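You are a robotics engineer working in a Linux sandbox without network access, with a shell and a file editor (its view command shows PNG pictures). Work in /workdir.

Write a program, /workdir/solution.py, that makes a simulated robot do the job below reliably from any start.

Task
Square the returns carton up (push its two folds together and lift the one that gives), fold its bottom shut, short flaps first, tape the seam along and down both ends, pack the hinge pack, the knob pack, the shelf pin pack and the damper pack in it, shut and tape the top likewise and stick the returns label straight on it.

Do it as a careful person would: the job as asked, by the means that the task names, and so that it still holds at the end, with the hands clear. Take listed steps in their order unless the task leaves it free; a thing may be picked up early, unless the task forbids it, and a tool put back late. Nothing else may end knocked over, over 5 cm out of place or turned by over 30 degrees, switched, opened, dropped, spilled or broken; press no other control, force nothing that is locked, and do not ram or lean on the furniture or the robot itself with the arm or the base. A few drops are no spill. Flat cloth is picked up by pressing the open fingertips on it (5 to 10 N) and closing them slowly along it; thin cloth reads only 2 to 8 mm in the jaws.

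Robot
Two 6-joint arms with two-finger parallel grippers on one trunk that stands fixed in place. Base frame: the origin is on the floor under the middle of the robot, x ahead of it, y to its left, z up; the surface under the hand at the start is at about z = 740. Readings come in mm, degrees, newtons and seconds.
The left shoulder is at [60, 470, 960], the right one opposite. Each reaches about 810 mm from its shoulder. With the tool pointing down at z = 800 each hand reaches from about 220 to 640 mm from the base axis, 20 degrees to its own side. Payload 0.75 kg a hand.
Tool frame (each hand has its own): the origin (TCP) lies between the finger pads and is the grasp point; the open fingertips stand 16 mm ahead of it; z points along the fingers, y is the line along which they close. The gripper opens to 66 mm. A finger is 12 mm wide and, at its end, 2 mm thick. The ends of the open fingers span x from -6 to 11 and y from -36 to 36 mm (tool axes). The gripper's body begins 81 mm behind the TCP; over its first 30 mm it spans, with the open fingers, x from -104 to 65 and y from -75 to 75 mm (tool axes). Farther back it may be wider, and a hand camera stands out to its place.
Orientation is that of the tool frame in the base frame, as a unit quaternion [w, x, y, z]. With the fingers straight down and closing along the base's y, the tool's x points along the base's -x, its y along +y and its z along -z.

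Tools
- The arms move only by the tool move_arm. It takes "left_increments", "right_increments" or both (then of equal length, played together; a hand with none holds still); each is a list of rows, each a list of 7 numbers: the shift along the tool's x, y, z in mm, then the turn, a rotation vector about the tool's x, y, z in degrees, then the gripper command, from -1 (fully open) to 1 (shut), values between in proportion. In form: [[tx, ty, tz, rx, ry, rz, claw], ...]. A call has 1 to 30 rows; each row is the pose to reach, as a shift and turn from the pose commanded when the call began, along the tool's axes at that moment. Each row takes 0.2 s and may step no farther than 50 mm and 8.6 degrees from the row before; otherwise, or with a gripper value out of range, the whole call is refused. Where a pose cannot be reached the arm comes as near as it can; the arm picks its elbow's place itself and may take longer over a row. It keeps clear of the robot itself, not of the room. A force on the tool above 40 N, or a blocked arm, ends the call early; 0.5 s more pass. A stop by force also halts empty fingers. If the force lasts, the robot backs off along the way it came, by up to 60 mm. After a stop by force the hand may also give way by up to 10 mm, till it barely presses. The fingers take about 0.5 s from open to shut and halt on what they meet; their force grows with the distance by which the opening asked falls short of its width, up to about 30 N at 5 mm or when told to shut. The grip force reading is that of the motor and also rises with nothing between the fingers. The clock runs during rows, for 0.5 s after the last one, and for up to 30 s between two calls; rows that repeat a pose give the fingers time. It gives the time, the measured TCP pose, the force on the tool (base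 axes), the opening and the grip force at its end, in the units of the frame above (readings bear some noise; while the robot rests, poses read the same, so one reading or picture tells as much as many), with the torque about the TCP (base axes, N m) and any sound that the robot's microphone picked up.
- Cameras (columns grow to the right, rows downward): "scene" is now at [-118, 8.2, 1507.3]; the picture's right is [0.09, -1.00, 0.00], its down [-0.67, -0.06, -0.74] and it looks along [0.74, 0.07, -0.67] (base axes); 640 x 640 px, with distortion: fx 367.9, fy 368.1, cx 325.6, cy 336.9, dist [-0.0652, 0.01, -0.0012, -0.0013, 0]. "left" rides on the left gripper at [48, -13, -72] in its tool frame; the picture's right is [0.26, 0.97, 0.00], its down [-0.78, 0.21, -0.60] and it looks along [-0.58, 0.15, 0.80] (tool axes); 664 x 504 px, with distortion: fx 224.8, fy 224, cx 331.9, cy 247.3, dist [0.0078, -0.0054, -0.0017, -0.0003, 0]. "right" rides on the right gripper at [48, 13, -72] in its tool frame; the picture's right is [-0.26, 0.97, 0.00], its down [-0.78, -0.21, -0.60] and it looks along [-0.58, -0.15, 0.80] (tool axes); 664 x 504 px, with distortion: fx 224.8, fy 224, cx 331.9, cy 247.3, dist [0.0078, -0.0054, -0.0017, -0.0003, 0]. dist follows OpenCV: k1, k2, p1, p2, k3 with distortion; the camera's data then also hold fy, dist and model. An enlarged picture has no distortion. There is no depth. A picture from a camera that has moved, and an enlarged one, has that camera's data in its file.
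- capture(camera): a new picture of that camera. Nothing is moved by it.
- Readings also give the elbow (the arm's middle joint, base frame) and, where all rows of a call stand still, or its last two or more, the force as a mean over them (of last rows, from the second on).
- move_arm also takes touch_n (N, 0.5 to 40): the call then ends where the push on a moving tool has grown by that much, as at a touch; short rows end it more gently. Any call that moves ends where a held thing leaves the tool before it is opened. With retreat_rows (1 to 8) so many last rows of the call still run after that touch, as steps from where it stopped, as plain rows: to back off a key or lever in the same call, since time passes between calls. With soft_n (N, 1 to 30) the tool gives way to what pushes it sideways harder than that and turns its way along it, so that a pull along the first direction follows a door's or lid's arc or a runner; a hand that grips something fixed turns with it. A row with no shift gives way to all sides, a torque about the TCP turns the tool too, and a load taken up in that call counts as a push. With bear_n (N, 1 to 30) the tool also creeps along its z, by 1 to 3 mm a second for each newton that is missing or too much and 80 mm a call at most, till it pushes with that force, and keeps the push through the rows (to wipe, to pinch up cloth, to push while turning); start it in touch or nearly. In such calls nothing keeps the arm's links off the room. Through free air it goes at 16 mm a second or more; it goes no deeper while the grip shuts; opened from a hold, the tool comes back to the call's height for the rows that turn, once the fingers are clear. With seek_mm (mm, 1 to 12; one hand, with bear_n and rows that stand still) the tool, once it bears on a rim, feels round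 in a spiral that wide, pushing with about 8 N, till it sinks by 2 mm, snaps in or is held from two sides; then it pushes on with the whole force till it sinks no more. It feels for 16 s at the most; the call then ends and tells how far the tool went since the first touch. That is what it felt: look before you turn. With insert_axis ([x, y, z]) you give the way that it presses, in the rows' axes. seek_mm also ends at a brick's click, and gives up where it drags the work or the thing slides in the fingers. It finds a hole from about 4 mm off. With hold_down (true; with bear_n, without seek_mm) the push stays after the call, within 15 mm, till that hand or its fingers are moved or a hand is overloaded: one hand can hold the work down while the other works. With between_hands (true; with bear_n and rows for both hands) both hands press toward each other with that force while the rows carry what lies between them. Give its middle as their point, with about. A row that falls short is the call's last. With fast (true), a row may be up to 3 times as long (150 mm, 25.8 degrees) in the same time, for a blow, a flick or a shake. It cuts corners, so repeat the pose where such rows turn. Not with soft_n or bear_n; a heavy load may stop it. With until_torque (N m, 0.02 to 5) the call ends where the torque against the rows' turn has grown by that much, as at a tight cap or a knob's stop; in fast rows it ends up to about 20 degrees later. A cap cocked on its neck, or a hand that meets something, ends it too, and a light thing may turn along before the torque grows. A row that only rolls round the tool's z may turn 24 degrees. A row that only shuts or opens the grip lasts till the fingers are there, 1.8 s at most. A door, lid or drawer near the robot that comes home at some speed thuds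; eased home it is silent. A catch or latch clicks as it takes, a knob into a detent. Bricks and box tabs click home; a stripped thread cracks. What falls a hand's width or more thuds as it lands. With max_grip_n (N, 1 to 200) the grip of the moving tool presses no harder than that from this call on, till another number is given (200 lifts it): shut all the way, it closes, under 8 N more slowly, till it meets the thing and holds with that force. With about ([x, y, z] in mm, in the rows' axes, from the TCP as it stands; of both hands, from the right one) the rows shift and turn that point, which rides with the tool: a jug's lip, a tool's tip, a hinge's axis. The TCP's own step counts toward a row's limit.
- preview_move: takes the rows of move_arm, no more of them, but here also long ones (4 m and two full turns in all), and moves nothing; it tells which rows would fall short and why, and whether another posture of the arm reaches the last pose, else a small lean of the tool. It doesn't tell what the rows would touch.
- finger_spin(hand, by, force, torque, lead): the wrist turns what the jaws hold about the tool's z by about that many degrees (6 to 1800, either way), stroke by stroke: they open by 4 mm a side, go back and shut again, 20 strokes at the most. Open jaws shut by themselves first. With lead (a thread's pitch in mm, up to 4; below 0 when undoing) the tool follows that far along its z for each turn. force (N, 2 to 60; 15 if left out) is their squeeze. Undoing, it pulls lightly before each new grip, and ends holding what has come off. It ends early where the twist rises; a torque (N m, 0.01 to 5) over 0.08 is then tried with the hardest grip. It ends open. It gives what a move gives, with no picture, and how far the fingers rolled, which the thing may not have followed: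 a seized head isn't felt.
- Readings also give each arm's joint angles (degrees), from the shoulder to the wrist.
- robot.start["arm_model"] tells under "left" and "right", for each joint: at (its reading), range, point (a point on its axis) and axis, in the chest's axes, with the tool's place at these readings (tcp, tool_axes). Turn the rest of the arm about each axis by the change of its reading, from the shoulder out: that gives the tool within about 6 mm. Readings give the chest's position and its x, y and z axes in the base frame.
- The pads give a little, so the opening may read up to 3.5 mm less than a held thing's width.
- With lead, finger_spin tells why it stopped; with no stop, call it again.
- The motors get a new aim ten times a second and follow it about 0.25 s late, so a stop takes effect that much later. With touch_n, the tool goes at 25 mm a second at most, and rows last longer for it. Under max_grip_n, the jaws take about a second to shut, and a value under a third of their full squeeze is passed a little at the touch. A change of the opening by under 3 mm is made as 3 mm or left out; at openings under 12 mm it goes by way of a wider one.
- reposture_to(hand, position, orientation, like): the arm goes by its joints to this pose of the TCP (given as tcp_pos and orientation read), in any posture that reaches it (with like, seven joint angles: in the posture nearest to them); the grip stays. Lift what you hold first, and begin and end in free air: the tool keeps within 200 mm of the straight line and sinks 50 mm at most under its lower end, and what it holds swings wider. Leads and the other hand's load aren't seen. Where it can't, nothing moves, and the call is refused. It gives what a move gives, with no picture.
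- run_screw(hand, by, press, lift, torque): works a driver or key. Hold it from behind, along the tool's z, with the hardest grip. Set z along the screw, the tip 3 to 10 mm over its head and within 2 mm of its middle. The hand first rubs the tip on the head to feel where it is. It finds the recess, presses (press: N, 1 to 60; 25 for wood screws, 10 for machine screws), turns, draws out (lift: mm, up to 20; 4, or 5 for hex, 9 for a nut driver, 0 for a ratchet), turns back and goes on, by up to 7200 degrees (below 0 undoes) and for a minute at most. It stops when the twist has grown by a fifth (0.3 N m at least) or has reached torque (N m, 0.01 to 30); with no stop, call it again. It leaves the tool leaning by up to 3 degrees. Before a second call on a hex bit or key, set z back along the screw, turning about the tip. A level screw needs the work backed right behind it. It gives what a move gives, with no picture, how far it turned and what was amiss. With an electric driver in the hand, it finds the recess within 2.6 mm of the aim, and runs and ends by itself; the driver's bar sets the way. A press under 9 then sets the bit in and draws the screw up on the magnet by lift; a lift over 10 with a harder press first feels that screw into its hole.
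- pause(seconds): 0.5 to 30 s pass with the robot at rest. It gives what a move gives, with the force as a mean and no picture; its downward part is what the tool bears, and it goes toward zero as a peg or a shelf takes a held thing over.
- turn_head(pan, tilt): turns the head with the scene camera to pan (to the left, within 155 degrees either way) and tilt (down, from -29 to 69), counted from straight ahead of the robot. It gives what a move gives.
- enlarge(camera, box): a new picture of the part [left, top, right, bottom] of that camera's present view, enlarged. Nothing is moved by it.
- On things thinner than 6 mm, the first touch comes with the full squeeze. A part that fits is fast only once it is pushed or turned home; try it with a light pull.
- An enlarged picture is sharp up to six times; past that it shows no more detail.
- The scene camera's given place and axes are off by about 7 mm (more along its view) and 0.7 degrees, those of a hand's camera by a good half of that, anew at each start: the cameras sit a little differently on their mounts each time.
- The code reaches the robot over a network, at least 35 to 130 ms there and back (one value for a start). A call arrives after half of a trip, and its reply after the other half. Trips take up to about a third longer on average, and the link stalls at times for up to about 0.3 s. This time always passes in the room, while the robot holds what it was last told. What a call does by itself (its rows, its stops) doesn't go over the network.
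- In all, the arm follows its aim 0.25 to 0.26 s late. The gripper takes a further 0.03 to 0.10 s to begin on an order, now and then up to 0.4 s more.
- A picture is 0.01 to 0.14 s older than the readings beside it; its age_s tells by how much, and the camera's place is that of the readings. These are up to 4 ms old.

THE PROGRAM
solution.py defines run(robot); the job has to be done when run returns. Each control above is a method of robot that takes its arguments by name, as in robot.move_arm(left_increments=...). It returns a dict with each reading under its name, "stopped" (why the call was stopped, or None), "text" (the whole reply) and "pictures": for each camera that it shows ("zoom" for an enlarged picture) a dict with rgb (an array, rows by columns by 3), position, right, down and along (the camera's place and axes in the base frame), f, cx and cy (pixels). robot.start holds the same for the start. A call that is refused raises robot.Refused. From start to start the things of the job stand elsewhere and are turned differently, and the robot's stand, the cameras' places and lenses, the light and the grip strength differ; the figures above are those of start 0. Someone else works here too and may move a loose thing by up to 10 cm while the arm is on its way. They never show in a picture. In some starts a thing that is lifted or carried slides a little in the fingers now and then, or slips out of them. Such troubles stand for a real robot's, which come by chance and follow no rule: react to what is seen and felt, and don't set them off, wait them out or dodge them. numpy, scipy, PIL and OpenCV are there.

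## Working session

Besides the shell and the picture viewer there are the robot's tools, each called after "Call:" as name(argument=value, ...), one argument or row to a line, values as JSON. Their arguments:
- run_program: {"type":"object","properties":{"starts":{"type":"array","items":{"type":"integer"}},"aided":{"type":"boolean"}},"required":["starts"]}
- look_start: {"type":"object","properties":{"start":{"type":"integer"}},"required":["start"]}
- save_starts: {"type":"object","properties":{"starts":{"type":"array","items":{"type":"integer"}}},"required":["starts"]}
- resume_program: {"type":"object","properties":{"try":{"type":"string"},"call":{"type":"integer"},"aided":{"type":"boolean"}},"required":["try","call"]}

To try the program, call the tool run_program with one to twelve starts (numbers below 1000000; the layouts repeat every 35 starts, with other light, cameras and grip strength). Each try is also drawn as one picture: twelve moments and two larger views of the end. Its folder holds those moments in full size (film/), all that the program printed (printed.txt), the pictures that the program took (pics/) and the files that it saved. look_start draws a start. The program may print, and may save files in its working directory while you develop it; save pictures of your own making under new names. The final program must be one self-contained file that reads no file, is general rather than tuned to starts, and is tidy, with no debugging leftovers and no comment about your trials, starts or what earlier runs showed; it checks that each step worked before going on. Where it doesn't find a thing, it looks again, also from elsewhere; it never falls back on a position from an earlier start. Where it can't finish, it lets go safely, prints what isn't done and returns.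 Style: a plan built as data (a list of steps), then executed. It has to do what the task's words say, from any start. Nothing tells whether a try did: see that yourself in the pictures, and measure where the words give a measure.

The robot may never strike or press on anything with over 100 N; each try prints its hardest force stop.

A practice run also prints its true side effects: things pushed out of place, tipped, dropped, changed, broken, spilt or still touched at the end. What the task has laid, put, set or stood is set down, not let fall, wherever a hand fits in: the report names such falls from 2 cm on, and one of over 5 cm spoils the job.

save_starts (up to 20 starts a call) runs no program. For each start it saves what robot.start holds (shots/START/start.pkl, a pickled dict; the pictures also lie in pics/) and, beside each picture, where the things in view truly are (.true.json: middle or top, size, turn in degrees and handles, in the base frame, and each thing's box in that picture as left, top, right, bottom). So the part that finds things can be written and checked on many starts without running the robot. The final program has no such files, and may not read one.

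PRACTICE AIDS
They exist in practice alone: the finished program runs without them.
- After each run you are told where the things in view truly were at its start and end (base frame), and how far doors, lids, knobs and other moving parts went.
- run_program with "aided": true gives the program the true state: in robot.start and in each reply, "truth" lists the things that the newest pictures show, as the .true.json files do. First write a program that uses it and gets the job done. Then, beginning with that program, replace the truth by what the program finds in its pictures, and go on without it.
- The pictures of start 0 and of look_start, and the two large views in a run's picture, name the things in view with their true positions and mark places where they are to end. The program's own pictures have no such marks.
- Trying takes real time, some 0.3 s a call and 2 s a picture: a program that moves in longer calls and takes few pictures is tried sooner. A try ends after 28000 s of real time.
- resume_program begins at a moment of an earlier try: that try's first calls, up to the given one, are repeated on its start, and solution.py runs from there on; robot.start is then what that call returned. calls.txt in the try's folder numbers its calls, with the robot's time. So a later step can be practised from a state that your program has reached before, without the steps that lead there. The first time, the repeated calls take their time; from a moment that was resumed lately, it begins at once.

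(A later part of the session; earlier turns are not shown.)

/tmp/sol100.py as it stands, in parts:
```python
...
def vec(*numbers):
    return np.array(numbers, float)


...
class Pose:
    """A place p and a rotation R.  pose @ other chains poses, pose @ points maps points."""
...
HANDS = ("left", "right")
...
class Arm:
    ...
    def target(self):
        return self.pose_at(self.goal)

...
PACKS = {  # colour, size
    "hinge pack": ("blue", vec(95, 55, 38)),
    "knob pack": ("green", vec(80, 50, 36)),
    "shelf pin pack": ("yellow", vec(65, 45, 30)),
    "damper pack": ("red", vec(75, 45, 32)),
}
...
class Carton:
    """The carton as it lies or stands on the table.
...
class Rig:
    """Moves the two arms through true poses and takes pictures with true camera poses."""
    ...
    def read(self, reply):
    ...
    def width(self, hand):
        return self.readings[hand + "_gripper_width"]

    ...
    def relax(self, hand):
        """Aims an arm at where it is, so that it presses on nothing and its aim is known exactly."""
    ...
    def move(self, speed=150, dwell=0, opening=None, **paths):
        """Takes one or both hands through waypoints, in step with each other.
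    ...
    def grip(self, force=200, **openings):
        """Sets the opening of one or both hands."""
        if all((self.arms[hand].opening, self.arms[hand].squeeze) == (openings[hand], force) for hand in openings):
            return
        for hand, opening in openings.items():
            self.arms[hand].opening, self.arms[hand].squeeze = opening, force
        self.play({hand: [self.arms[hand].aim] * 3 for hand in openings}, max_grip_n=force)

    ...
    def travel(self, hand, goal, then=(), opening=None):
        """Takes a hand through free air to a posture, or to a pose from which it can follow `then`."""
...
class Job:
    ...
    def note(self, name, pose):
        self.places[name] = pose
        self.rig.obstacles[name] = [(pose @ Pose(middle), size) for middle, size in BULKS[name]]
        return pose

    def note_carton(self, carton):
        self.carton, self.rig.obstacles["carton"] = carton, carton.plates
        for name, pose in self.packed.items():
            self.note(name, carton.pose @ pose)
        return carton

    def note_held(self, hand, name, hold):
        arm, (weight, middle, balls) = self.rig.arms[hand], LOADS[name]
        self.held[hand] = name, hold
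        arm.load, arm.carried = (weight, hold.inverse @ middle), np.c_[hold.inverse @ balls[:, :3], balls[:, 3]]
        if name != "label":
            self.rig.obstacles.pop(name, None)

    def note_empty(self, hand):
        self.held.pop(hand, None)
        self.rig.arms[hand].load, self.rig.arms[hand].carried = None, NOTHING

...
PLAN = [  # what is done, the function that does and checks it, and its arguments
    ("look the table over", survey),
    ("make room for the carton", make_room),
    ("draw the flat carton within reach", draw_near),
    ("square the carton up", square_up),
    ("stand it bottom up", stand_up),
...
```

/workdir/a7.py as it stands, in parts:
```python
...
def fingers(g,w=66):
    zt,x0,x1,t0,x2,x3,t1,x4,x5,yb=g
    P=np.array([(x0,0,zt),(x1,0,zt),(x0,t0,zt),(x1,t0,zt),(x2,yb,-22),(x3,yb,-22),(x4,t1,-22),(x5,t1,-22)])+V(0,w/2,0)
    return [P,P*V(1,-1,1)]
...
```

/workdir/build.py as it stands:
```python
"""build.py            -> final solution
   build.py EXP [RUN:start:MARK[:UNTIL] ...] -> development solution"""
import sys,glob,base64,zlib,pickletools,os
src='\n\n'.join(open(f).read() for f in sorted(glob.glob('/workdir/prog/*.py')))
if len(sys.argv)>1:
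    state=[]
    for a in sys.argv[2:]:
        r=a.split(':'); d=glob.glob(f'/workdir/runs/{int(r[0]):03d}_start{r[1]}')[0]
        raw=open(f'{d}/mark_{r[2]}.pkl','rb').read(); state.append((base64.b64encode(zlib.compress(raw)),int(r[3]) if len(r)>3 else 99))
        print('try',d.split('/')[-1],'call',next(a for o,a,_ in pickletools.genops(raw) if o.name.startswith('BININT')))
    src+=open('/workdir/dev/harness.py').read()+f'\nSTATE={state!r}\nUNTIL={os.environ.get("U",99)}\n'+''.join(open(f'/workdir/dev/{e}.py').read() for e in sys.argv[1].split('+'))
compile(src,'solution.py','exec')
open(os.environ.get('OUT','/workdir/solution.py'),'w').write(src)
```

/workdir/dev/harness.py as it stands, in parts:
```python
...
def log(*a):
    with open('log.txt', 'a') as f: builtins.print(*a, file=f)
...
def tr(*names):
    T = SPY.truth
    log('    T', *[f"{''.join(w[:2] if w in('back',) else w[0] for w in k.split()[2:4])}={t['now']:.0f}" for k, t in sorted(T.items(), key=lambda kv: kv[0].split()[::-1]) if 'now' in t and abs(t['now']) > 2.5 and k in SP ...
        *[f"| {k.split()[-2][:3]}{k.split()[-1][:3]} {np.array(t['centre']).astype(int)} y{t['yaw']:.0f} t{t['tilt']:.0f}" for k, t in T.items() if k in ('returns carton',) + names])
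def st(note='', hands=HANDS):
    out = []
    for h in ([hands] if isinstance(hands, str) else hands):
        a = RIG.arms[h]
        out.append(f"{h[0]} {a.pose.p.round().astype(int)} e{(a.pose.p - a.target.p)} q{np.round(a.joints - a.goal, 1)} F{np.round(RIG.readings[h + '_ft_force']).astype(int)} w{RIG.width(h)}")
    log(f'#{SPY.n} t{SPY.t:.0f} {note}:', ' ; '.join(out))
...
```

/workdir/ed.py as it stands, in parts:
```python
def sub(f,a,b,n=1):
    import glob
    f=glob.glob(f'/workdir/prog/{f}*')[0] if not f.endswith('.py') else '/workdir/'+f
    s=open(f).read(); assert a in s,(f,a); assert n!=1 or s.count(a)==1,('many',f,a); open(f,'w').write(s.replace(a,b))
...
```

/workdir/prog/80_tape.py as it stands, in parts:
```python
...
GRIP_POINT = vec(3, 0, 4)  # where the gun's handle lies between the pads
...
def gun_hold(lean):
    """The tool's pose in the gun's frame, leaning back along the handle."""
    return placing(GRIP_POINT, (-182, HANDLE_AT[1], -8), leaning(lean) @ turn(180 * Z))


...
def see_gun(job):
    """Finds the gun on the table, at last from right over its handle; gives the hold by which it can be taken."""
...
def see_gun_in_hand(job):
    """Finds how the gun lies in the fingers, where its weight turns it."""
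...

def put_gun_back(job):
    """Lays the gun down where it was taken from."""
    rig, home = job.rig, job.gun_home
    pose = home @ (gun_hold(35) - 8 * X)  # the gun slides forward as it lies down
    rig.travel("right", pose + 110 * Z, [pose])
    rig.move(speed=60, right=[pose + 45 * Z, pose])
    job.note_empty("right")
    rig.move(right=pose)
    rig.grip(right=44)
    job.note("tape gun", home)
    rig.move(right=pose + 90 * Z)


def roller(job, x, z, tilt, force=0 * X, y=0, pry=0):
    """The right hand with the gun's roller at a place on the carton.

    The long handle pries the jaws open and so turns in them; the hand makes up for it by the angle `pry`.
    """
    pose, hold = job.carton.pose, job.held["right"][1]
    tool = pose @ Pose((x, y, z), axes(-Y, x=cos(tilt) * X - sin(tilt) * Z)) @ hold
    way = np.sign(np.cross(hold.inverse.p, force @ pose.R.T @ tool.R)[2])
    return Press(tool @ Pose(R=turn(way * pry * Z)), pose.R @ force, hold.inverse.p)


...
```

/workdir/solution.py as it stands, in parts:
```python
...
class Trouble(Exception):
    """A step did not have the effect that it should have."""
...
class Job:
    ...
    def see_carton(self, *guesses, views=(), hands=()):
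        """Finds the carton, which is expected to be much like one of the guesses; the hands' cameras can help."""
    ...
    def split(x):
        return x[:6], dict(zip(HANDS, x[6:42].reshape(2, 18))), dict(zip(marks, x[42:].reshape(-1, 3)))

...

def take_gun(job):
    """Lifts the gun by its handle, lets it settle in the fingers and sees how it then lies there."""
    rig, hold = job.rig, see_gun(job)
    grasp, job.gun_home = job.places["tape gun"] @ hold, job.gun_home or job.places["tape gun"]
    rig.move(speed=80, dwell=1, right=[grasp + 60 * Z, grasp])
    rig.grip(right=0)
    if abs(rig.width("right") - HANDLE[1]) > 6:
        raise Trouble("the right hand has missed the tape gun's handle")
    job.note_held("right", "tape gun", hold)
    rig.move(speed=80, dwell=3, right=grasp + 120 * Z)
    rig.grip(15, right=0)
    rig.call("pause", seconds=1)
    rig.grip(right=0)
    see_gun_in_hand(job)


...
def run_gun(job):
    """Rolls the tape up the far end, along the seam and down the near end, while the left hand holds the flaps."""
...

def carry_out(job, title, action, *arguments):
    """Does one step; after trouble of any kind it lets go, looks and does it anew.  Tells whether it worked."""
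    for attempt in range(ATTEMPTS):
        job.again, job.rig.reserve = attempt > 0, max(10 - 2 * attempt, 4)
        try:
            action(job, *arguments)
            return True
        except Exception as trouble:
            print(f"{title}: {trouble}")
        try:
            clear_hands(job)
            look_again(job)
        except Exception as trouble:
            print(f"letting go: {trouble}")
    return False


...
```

Call:
resume_program(
  try="100_start334",
  call=0,
  aided=true,
)

```text
refused: call: 1 to 537 in that try
```

Call:
resume_program(
  try="100_start334",
  call=2,
  aided=true,
)

```text
start 334: the program ran to its end; ended at 86 s after 40 calls; force stops 0; side effects: none; picture: runs/105_start334/film.png
truly, at the start (base frame, mm): returns carton middle [382.0, -173.0, 742.0], turned -90.0 degrees; hinge pack middle [307.0, 34.0, 759.0], turned -55.0 degrees; returns carton inside top [337.0, -173.0, 828.0], turned -90.0 degrees; knob pack middle [241.0, 256.0, 758.0], turned 154.0 degrees; shelf pin pack middle [231.0, 162.0, 755.0], turned 65.0 degrees; damper pack middle [399.0, 33.0, 756.0], turned -100.0 degrees; returns label middle [495.0, 80.0, 815.0], turned -90.0 degrees; returns carton left wall middle [382.0, -138.0, 749.0], turned to 2.0 degrees (shut 90.0, open 0.0); returns carton left bottom flap middle [292.0, -138.0, 749.0], turned to 0.0 degrees (shut 90.0, open 0.0); returns carton front bottom flap middle [288.0, -173.0, 742.0], turned to 0.0 degrees (shut 90.0, open 0.0); returns carton back wall middle [383.0, -343.0, 752.0], turned to 178.0 degrees (shut 90.0, open 0.0); returns carton left top flap middle [471.0, -137.0, 749.0], turned to 0.0 degrees (shut 90.0, open 0.0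); returns carton front top flap middle [476.0, -172.0, 742.0], turned to 0.0 degrees (shut 90.0, open 0.0); returns carton back bottom flap middle [289.0, -343.0, 752.0], turned to 0.0 degrees (shut 90.0, open 0.0); returns carton back top flap middle [477.0, -342.0, 752.0], turned to 0.0 degrees (shut 90.0, open 0.0); label feeder middle [521.0, 80.0, 777.0], turned -90.0 degrees
truly, at the end (base frame, mm): returns carton middle [382.0, -173.0, 742.0], turned -90.0 degrees; hinge pack middle [307.0, 34.0, 759.0], turned -55.0 degrees; returns carton inside top [337.0, -173.0, 828.0], turned -90.0 degrees; knob pack middle [241.0, 256.0, 758.0], turned 154.0 degrees; shelf pin pack middle [231.0, 162.0, 755.0], turned 65.0 degrees; damper pack middle [399.0, 33.0, 756.0], turned -100.0 degrees; returns label middle [495.0, 80.0, 815.0], turned -90.0 degrees; red tape gun middle [374.0, -626.0, 769.0], turned 10.0 degrees; returns carton back wall middle [383.0, -343.0, 752.0], turned to 178.0 degrees (shut 90.0, open 0.0); returns carton back bottom flap middle [289.0, -343.0, 752.0], turned to 0.0 degrees (shut 90.0, open 0.0); returns carton back top flap middle [477.0, -342.0, 752.0], turned to 0.0 degrees (shut 90.0, open 0.0)
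truly, parts that move: returns carton left wall turns from 90 (shut) to 0 (open) degrees: 2 at the start, 2 to 2 on the way, 2 at the end; returns carton left bottom flap turns from 90 (shut) to 0 (open) degrees: 0 at the start, 0 to 0 on the way, 0 at the end; returns carton front bottom flap turns from 90 (shut) to 0 (open) degrees: 0 at the start, 0 to 0 on the way, 0 at the end; returns carton back wall turns from 90 (shut) to 0 (open) degrees: 178 at the start, 178 to 178 on the way, 178 at the end; returns carton left top flap turns from 90 (shut) to 0 (open) degrees: 0 at the start, 0 to 0 on the way, 0 at the end; returns carton front top flap turns from 90 (shut) to 0 (open) degrees: 0 at the start, 0 to 0 on the way, 0 at the end; returns carton back bottom flap turns from 90 (shut) to 0 (open) degrees: 0 at the start, 0 to 0 on the way, 0 at the end; returns carton back top flap turns from 90 (shut) to 0 (open) degrees: 0 at the start, 0 to 0 on the way, 0 at the end
```

```bash
cd /workdir && cat runs/105_start334/log.txt | tail -12; cat ed.py | head -20; python3 - <<'E'
import re
p='/workdir/prog/80_tape.py'; s=open(p).read()
old=s[s.index('def put_gun_back'):s.index('def roller')]
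new='''def put_gun_back(job):
    """Lays the gun down where it was taken from, the last of the way by feel: it may have slid in the fingers."""
    rig, home = job.rig, job.gun_home
    pose = home @ (gun_hold(35) - 8 * X)  # the gun slides forward as it lies down
    rig.travel("right", pose + 110 * Z, [pose])
    rig.move(speed=60, right=pose + 27 * Z)
    job.note_empty("right")
    for height in range(24, -1, -3):
        rig.move(speed=60, right=pose + height * Z)
        if rig.right.pose.p[2] - rig.right.target.p[2] > 2.5:
            break
    rig.move(right=rig.right.pose)
    rig.grip(right=44)
    job.note("tape gun", home)
    rig.move(right=pose + 90 * Z)


'''
open(p,'w').write(s.replace(old,new))
E
cat > dev/r334.py <<'E'
def experiment(job, rig):
    SPY.n = 468
    rig.right.opening = 0; rig.left.opening = rig.width('left')
    job.gun_home = job.places['tape gun']; job.note_held('right', 'tape gun', gun_hold(48))
    for h in HANDS: rig.relax(h)
    job.packed = {n: Pose((0, 0, -30)) for n in PACKS}
    job.note_carton(Carton(job.spots['taping'], 92, vec(90, 90, 90, 90), 90))
    log('width', rig.width('right'))
    see_gun_in_hand(job); log('grip', job.held['right'][1] @ GRIP_POINT)
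    _m = Rig.move
    def m(s, *a, **k):
        _m(s, *a, **k); st('', 'right'); g = SPY.truth['red tape gun']; log('     ', g['centre'], g['tilt'])
    Rig.move = m
    put_gun_back(job)
    Rig.move = _m
    see_gun(job); tr('red tape gun')
E
python3 build.py p+r334 105:334:1
```

```text
-0 look the table over #0 t2
  #40 carton (380,-256,-90) c2 [1,0,0,0] err(-2.0,2.4,0.3) c2 [0,0,0,0] TILT 90
  #40 hinge pack (305,36,125) err(-1.8,1.9,0.3)
  #40 knob pack (239,260,155) err(-2.4,3.6,0.6)
  #40 shelf pin pack (228,165,65) err(-2.5,2.9,-0.2)
  #40 damper pack (398,35,80) err(-1.0,2.2,0.0)
  #40 tape gun (519,-649,10) err(-2.7,1.3,-0.1)
  #40 label (495,82,-0) err(-0.4,2.3,-0.2)
  cal 12s head [ 14.8   3.  -15.3   0.   -0.2   0.1] 
   left [-0.1  0.4  0.3 -0.3  0.8 -0.4  1.5  3.2  2.6 -0.1 -0.2  0. ] [ 45.5 -13.3 -69.9] 
   right [-0.7 -0.4  0.8  1.7  0.4 -0.5  1.9  2.5  1.2  0.3 -0.1 -0.3] [ 51.6  11.5 -73.5]
END #40 t86
def sub(f,a,b,n=1):
    import glob
    f=glob.glob(f'/workdir/prog/{f}*')[0] if not f.endswith('.py') else '/workdir/'+f
    s=open(f).read(); assert a in s,(f,a); assert n!=1 or s.count(a)==1,('many',f,a); open(f,'w').write(s.replace(a,b))
def between(f,a,z,b):
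    """replaces from a up to (not including) z"""
    import glob
    f=glob.glob(f'/workdir/prog/{f}*')[0] if not f.endswith('.py') else '/workdir/'+f
    s=open(f).read(); i=s.index(a); j=s.index(z,i+1) if z else len(s); open(f,'w').write(s[:i]+b+s[j:])
try 105_start334 call 40
```

Call:
resume_program(
  try="100_start334",
  call=468,
  aided=true,
)

```text
start 334: the program ran to its end; ended at 1092 s after 18 calls; force stops 0; side effects: none; picture: runs/106_start334/film.png
truly, at the start (base frame, mm): returns carton middle [382.0, -173.0, 742.0], turned -90.0 degrees; hinge pack middle [307.0, 34.0, 759.0], turned -55.0 degrees; returns carton inside top [337.0, -173.0, 828.0], turned -90.0 degrees; knob pack middle [241.0, 256.0, 758.0], turned 154.0 degrees; shelf pin pack middle [231.0, 162.0, 755.0], turned 65.0 degrees; damper pack middle [399.0, 33.0, 756.0], turned -100.0 degrees; returns label middle [495.0, 80.0, 815.0], turned -90.0 degrees; returns carton left wall middle [382.0, -138.0, 749.0], turned to 2.0 degrees (shut 90.0, open 0.0); returns carton left bottom flap middle [292.0, -138.0, 749.0], turned to 0.0 degrees (shut 90.0, open 0.0); returns carton front bottom flap middle [288.0, -173.0, 742.0], turned to 0.0 degrees (shut 90.0, open 0.0); returns carton back wall middle [383.0, -343.0, 752.0], turned to 178.0 degrees (shut 90.0, open 0.0); returns carton left top flap middle [471.0, -137.0, 749.0], turned to 0.0 degrees (shut 90.0, open 0.0); returns carton front top flap middle [476.0, -172.0, 742.0], turned to 0.0 degrees (shut 90.0, open 0.0); returns carton back bottom flap middle [289.0, -343.0, 752.0], turned to 0.0 degrees (shut 90.0, open 0.0); returns carton back top flap middle [477.0, -342.0, 752.0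], turned to 0.0 degrees (shut 90.0, open 0.0); label feeder middle [521.0, 80.0, 777.0], turned -90.0 degrees
truly, at the end (base frame, mm): returns carton middle [417.0, -69.0, 792.0], turned -35.0 degrees; returns label middle [495.0, 80.0, 815.0], turned -90.0 degrees; red tape gun middle [380.0, -629.0, 769.0], turned 9.0 degrees; returns carton front top flap middle [392.0, -104.0, 843.0], turned to 90.3 degrees (shut 90.0, open 0.0); returns carton left top flap middle [306.0, -96.0, 839.0], turned to 90.0 degrees (shut 90.0, open 0.0); returns carton back top flap middle [348.0, -180.0, 843.0], turned to 90.2 degrees (shut 90.0, open 0.0); returns carton left wall middle [270.0, -73.0, 792.0], turned to 87.7 degrees (shut 90.0, open 0.0); returns carton right top flap middle [434.0, -188.0, 839.0], turned to 90.0 degrees (shut 90.0, open 0.0); label feeder middle [521.0, 80.0, 777.0], turned -90.0 degrees; returns carton right wall middle [470.0, -211.0, 792.0], turned to 87.7 degrees (shut 90.0, open 0.0); returns carton back wall middle [324.0, -215.0, 792.0], turned to 92.3 degrees (shut 90.0, open 0.0); returns carton back bottom flap middle [348.0, -180.0, 742.0], turned to 90.0 degrees (shut 90.0, open 0.0); carton leaflet middle [779.0, -250.0, 873.0], turned -90.0 degrees
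truly, parts that move: returns carton left wall turns from 90 (shut) to 0 (open) degrees: 2 at the start, 2 to 87.7 on the way, 87.7 at the end; returns carton left bottom flap turns from 90 (shut) to 0 (open) degrees: 0 at the start, 0 to 0 on the way, 0 at the end; returns carton front bottom flap turns from 90 (shut) to 0 (open) degrees: 0 at the start, 0 to 0 on the way, 0 at the end; returns carton back wall turns from 90 (shut) to 0 (open) degrees: 178 at the start, 92.3 to 178 on the way, 92.3 at the end; returns carton left top flap turns from 90 (shut) to 0 (open) degrees: 0 at the start, 0 to 90 on the way, 90 at the end; returns carton front top flap turns from 90 (shut) to 0 (open) degrees: 0 at the start, 0 to 90.3 on the way, 90.3 at the end; returns carton back bottom flap turns from 90 (shut) to 0 (open) degrees: 0 at the start, 0 to 90 on the way, 90 at the end; returns carton back top flap turns from 90 (shut) to 0 (open) degrees: 0 at the start, 0 to 90.2 on the way, 90.2 at the end
```

```bash
cd /workdir && cat $(ls -d runs/*_start334 | tail -1)/log.txt
```

```text
width 21.7
  #472 hold [  4.5  -0.4 -22. ] [-1.1 14.4 -0.7] w 21.7 err [-4.5  2.9  1.6] [-3.8  2.9  1.5]
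grip [-195.3   31.9   11.3]
#473 t1067 : r [ 322 -653  873] e[-0.3 -0.8  0.7] q[-0.2 -0.1 -0.   0.1  0.1 -0.2] F[-2  1 -3] w21.7
      [370.0, -629.0, 836.0] 27
#474 t1069 : r [ 323 -653  791] e[ 0.8 -1.   1.7] q[-0.1 -0.2 -0.   0.3  0.2 -0.8] F[0 0 1] w21.7
      [380.0, -629.0, 773.0] 2
#475 t1071 : r [ 322 -652  786] e[-0.6 -0.5 -0.7] q[-0.1  0.1  0.   0.2 -0.1 -0.1] F[-2  1  4] w21.7
      [379.0, -628.0, 769.0] 0
#476 t1072 : r [ 322 -653  785] e[ 0.2 -0.8  1.6] q[-0.  -0.4  0.  -0.1 -0.1  0.4] F[-4  3 13] w21.7
      [379.0, -628.0, 769.0] 0
#477 t1073 : r [ 323 -653  785] e[ 1.2 -1.5  4.4] q[-0.  -0.9  0.1 -0.1  0.   0.5] F[-5  2 18] w21.7
      [380.0, -629.0, 769.0] 0
#478 t1074 : r [ 323 -652  786] e[-0.1  0.8  0.6] q[ 0.1 -0.2  0.3  0.4 -0.2 -0.4] F[ 2 -3 -4] w21.7
      [380.0, -629.0, 769.0] 0
#480 t1077 : r [ 321 -652  852] e[-1.3 -0.4 -0.4] q[-0.1 -0.1  0.3  0.2 -0.3 -0.2] F[ 0  0 -4] w43.7
      [380.0, -629.0, 769.0] 0
  #483 tape gun (525,-653,9) err(-2.1,2.8,0.4)
  #486 tape gun (524,-651,9) err(-3.8,4.9,0.5)
    T bab=90 bat=90 ft=90 lt=90 rt=90 lw=88 | retcar [417 -69 792] y-35 t90 | tapgun [ 380 -629  769] y9 t0
```

```bash
cd /workdir && python3 - <<'E'
from ed import *
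import glob
sub('80','''        take_gun(job)
        job.see_carton()
        run_gun(job)
''','''        take_gun(job)
        if (job.held["right"][1] @ GRIP_POINT)[2] > 1:  # it has slid toward the fingertips
            put_gun_back(job)
            take_gun(job)
        job.see_carton()
        run_gun(job)
''')
f=[f for f in glob.glob('/workdir/prog/*.py') if 'def carry_out' in open(f).read()][0].split('/')[-1][:2]
sub(f,'''        try:
            action(job, *arguments)
            return True
''','''        try:
            if any(name != "label" for name, _ in job.held.values()):
                raise Trouble("the hands are not free yet")
            action(job, *arguments)
            return True
''')
E
grep -n "_sg\|gun_way" dry.py; python3 build.py && diff old/solution_100.py solution.py
```

```text
102:_sg=see_gun
104:    h=_sg(job); r=job.rig.room_for('right',gun_way(job,LIFTING_HOLDS[0]),['table','tape gun'],44)
1780c1780
<     """Lays the gun down where it was taken from."""
---
>     """Lays the gun down where it was taken from, the last of the way by feel: it may have slid in the fingers."""
1784c1784
<     rig.move(speed=60, right=[pose + 45 * Z, pose])
---
>     rig.move(speed=60, right=pose + 27 * Z)
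1786c1786,1790
<     rig.move(right=pose)
---
>     for height in range(24, -1, -3):
>         rig.move(speed=60, right=pose + height * Z)
>         if rig.right.pose.p[2] - rig.right.target.p[2] > 2.5:
>             break
>     rig.move(right=rig.right.pose)
1883a1888,1890
>         if (job.held["right"][1] @ GRIP_POINT)[2] > 1:  # it has slid toward the fingertips
>             put_gun_back(job)
>             take_gun(job)
2093a2101,2102
>             if any(name != "label" for name, _ in job.held.values()):
>                 raise Trouble("the hands are not free yet")
```

```bash
cd /workdir && sed -n 100,108p dry.py; cat > dev/r334b.py <<'E'
_exp = experiment
def experiment(job, rig):
    SPY.n = 412
    rig.right.opening = rig.width('right'); rig.left.opening = rig.width('left')
    job.gun_home = job.places['tape gun']
    for h in HANDS: rig.relax(h)
    job.packed = {n: Pose((0, 0, -30)) for n in PACKS}
    job.see_carton(Carton(job.spots['taping'], 92, vec(52, 90, 52, 90), 90))
    _p = put_gun_back
    def p(job):
        log('grip', job.held['right'][1] @ GRIP_POINT)
        _m = Rig.move
        def m(s, *a, **k):
            _m(s, *a, **k); g = SPY.truth['red tape gun']; log(f"   #{SPY.n} z{s.right.target.p[2]:.0f} lag {s.right.pose.p[2] - s.right.target.p[2]:.1f} F{s.readings['right_ft_force'][2]:.0f}", g['centre'], g['tilt'])
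        Rig.move = m
        try: _p(job)
        finally: Rig.move = _m
    globals()['put_gun_back'] = p
    job.step = [t for t, *_ in PLAN].index('tape the top'); globals()['UNTIL'] = job.step + 1
    _exp(job, rig)
E
python3 build.py p+r334b 105:334:1
```

```text
    def print(*a):
        if 'MOVED' not in a[0]: _pr(*a); pickle.dump((0,JOB),open('stuck.pkl','wb'))
_sg=see_gun
def see_gun(job):
    h=_sg(job); r=job.rig.room_for('right',gun_way(job,LIFTING_HOLDS[0]),['table','tape gun'],44)
    if r<25: log(f'    !! #0 gun hold room {r:.0f}')
    return h
import signal
def _alarm(*a): raise Trouble('slow')
try 105_start334 call 40
```

Call:
resume_program(
  try="100_start334",
  call=412,
  aided=true,
)

```text
start 334: the program ran to its end; ended at 972 s after 42 calls; force stops 0; side effects: none; picture: runs/107_start334/film.png
truly, at the start (base frame, mm): returns carton middle [382.0, -173.0, 742.0], turned -90.0 degrees; hinge pack middle [307.0, 34.0, 759.0], turned -55.0 degrees; returns carton inside top [337.0, -173.0, 828.0], turned -90.0 degrees; knob pack middle [241.0, 256.0, 758.0], turned 154.0 degrees; shelf pin pack middle [231.0, 162.0, 755.0], turned 65.0 degrees; damper pack middle [399.0, 33.0, 756.0], turned -100.0 degrees; returns label middle [495.0, 80.0, 815.0], turned -90.0 degrees; returns carton left wall middle [382.0, -138.0, 749.0], turned to 2.0 degrees (shut 90.0, open 0.0); returns carton left bottom flap middle [292.0, -138.0, 749.0], turned to 0.0 degrees (shut 90.0, open 0.0); returns carton front bottom flap middle [288.0, -173.0, 742.0], turned to 0.0 degrees (shut 90.0, open 0.0); returns carton back wall middle [383.0, -343.0, 752.0], turned to 178.0 degrees (shut 90.0, open 0.0); returns carton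 left top flap middle [471.0, -137.0, 749.0], turned to 0.0 degrees (shut 90.0, open 0.0); returns carton front top flap middle [476.0, -172.0, 742.0], turned to 0.0 degrees (shut 90.0, open 0.0); returns carton back bottom flap middle [289.0, -343.0, 752.0], turned to 0.0 degrees (shut 90.0, open 0.0); returns carton back top flap middle [477.0, -342.0, 752.0], turned to 0.0 degrees (shut 90.0, open 0.0); label feeder middle [521.0, 80.0, 777.0], turned -90.0 degrees
truly, at the end (base frame, mm): returns carton middle [416.0, -67.0, 792.0], turned -35.0 degrees; hinge pack middle [331.0, -114.0, 766.0], turned -35.0 degrees; returns carton inside top [367.0, -138.0, 748.0], turned -35.0 degrees; knob pack middle [415.0, -175.0, 765.0], turned -35.0 degrees; shelf pin pack middle [338.0, -121.0, 800.0], turned -36.0 degrees; damper pack middle [412.0, -175.0, 799.0], turned 145.0 degrees; returns label middle [495.0, 80.0, 815.0], turned -90.0 degrees; returns carton right wall middle [470.0, -210.0, 792.0], turned to 87.8 degrees (shut 90.0, open 0.0); returns carton right top flap middle [433.0, -186.0, 840.0], turned to 88.9 degrees (shut 90.0, open 0.0); returns carton right bottom flap middle [433.0, -186.0, 745.0], turned to 89.7 degrees (shut 90.0, open 0.0); returns carton back top flap middle [342.0, -186.0, 870.0], turned to 51.7 degrees (shut 90.0, open 0.0); returns carton back wall middle [323.0, -213.0, 792.0], turned to 92.2 degrees (shut 90.0, open 0.0); returns carton back bottom flap middle [347.0, -178.0, 742.0], turned to 90.0 degrees (shut 90.0, open 0.0); returns carton front top flap middle [397.0, -95.0, 870.0], turned to 51.7 degrees (shut 90.0, open 0.0); returns carton front bottom flap middle [392.0, -103.0, 742.0], turned to 90.0 degrees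 (shut 90.0, open 0.0); returns carton left top flap middle [306.0, -94.0, 840.0], turned to 88.9 degrees (shut 90.0, open 0.0)
truly, parts that move: returns carton left wall turns from 90 (shut) to 0 (open) degrees: 2 at the start, 2 to 118 on the way, 87.8 at the end; returns carton left bottom flap turns from 90 (shut) to 0 (open) degrees: 0 at the start, 0 to 103.6 on the way, 89.7 at the end; returns carton front bottom flap turns from 90 (shut) to 0 (open) degrees: 0 at the start, -1.5 to 90.3 on the way, 90 at the end; returns carton back wall turns from 90 (shut) to 0 (open) degrees: 178 at the start, 62 to 178 on the way, 92.2 at the end; returns carton left top flap turns from 90 (shut) to 0 (open) degrees: 0 at the start, 0 to 104.6 on the way, 88.9 at the end; returns carton front top flap turns from 90 (shut) to 0 (open) degrees: 0 at the start, -3.9 to 90 on the way, 51.7 at the end; returns carton back bottom flap turns from 90 (shut) to 0 (open) degrees: 0 at the start, -1.5 to 90.3 on the way, 90 at the end; returns carton back top flap turns from 90 (shut) to 0 (open) degrees: 0 at the start, -7.3 to 90 on the way, 51.7 at the end
tape the top: -1.003030303030303 is not a number from -1 to 1
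letting go: -1.003030303030303 is not a number from -1 to 1
tape the top: row 1 steps farther than a row can; nothing moved
letting go: row 1 steps farther than a row can; nothing moved
tape the top: row 1 steps farther than a row can; nothing moved
letting go: row 1 steps farther than a row can; nothing moved
tape the top: row 1 steps farther than a row can; nothing moved
letting go: row 1 steps farther than a row can; nothing moved
tape the top: row 1 steps farther than a row can; nothing moved
letting go: row 1 steps farther than a row can; nothing moved
tape the top: row 1 steps farther than a row can; nothing moved
letting go: row 1 steps farther than a row can; nothing moved
tape the top: row 1 steps farther than a row can; nothing moved
letting go: row 1 steps farther than a row can; nothing moved
tape the top: row 1 steps farther than a row can; nothing moved
letting go: row 1 steps farther than a row can; nothing moved
```

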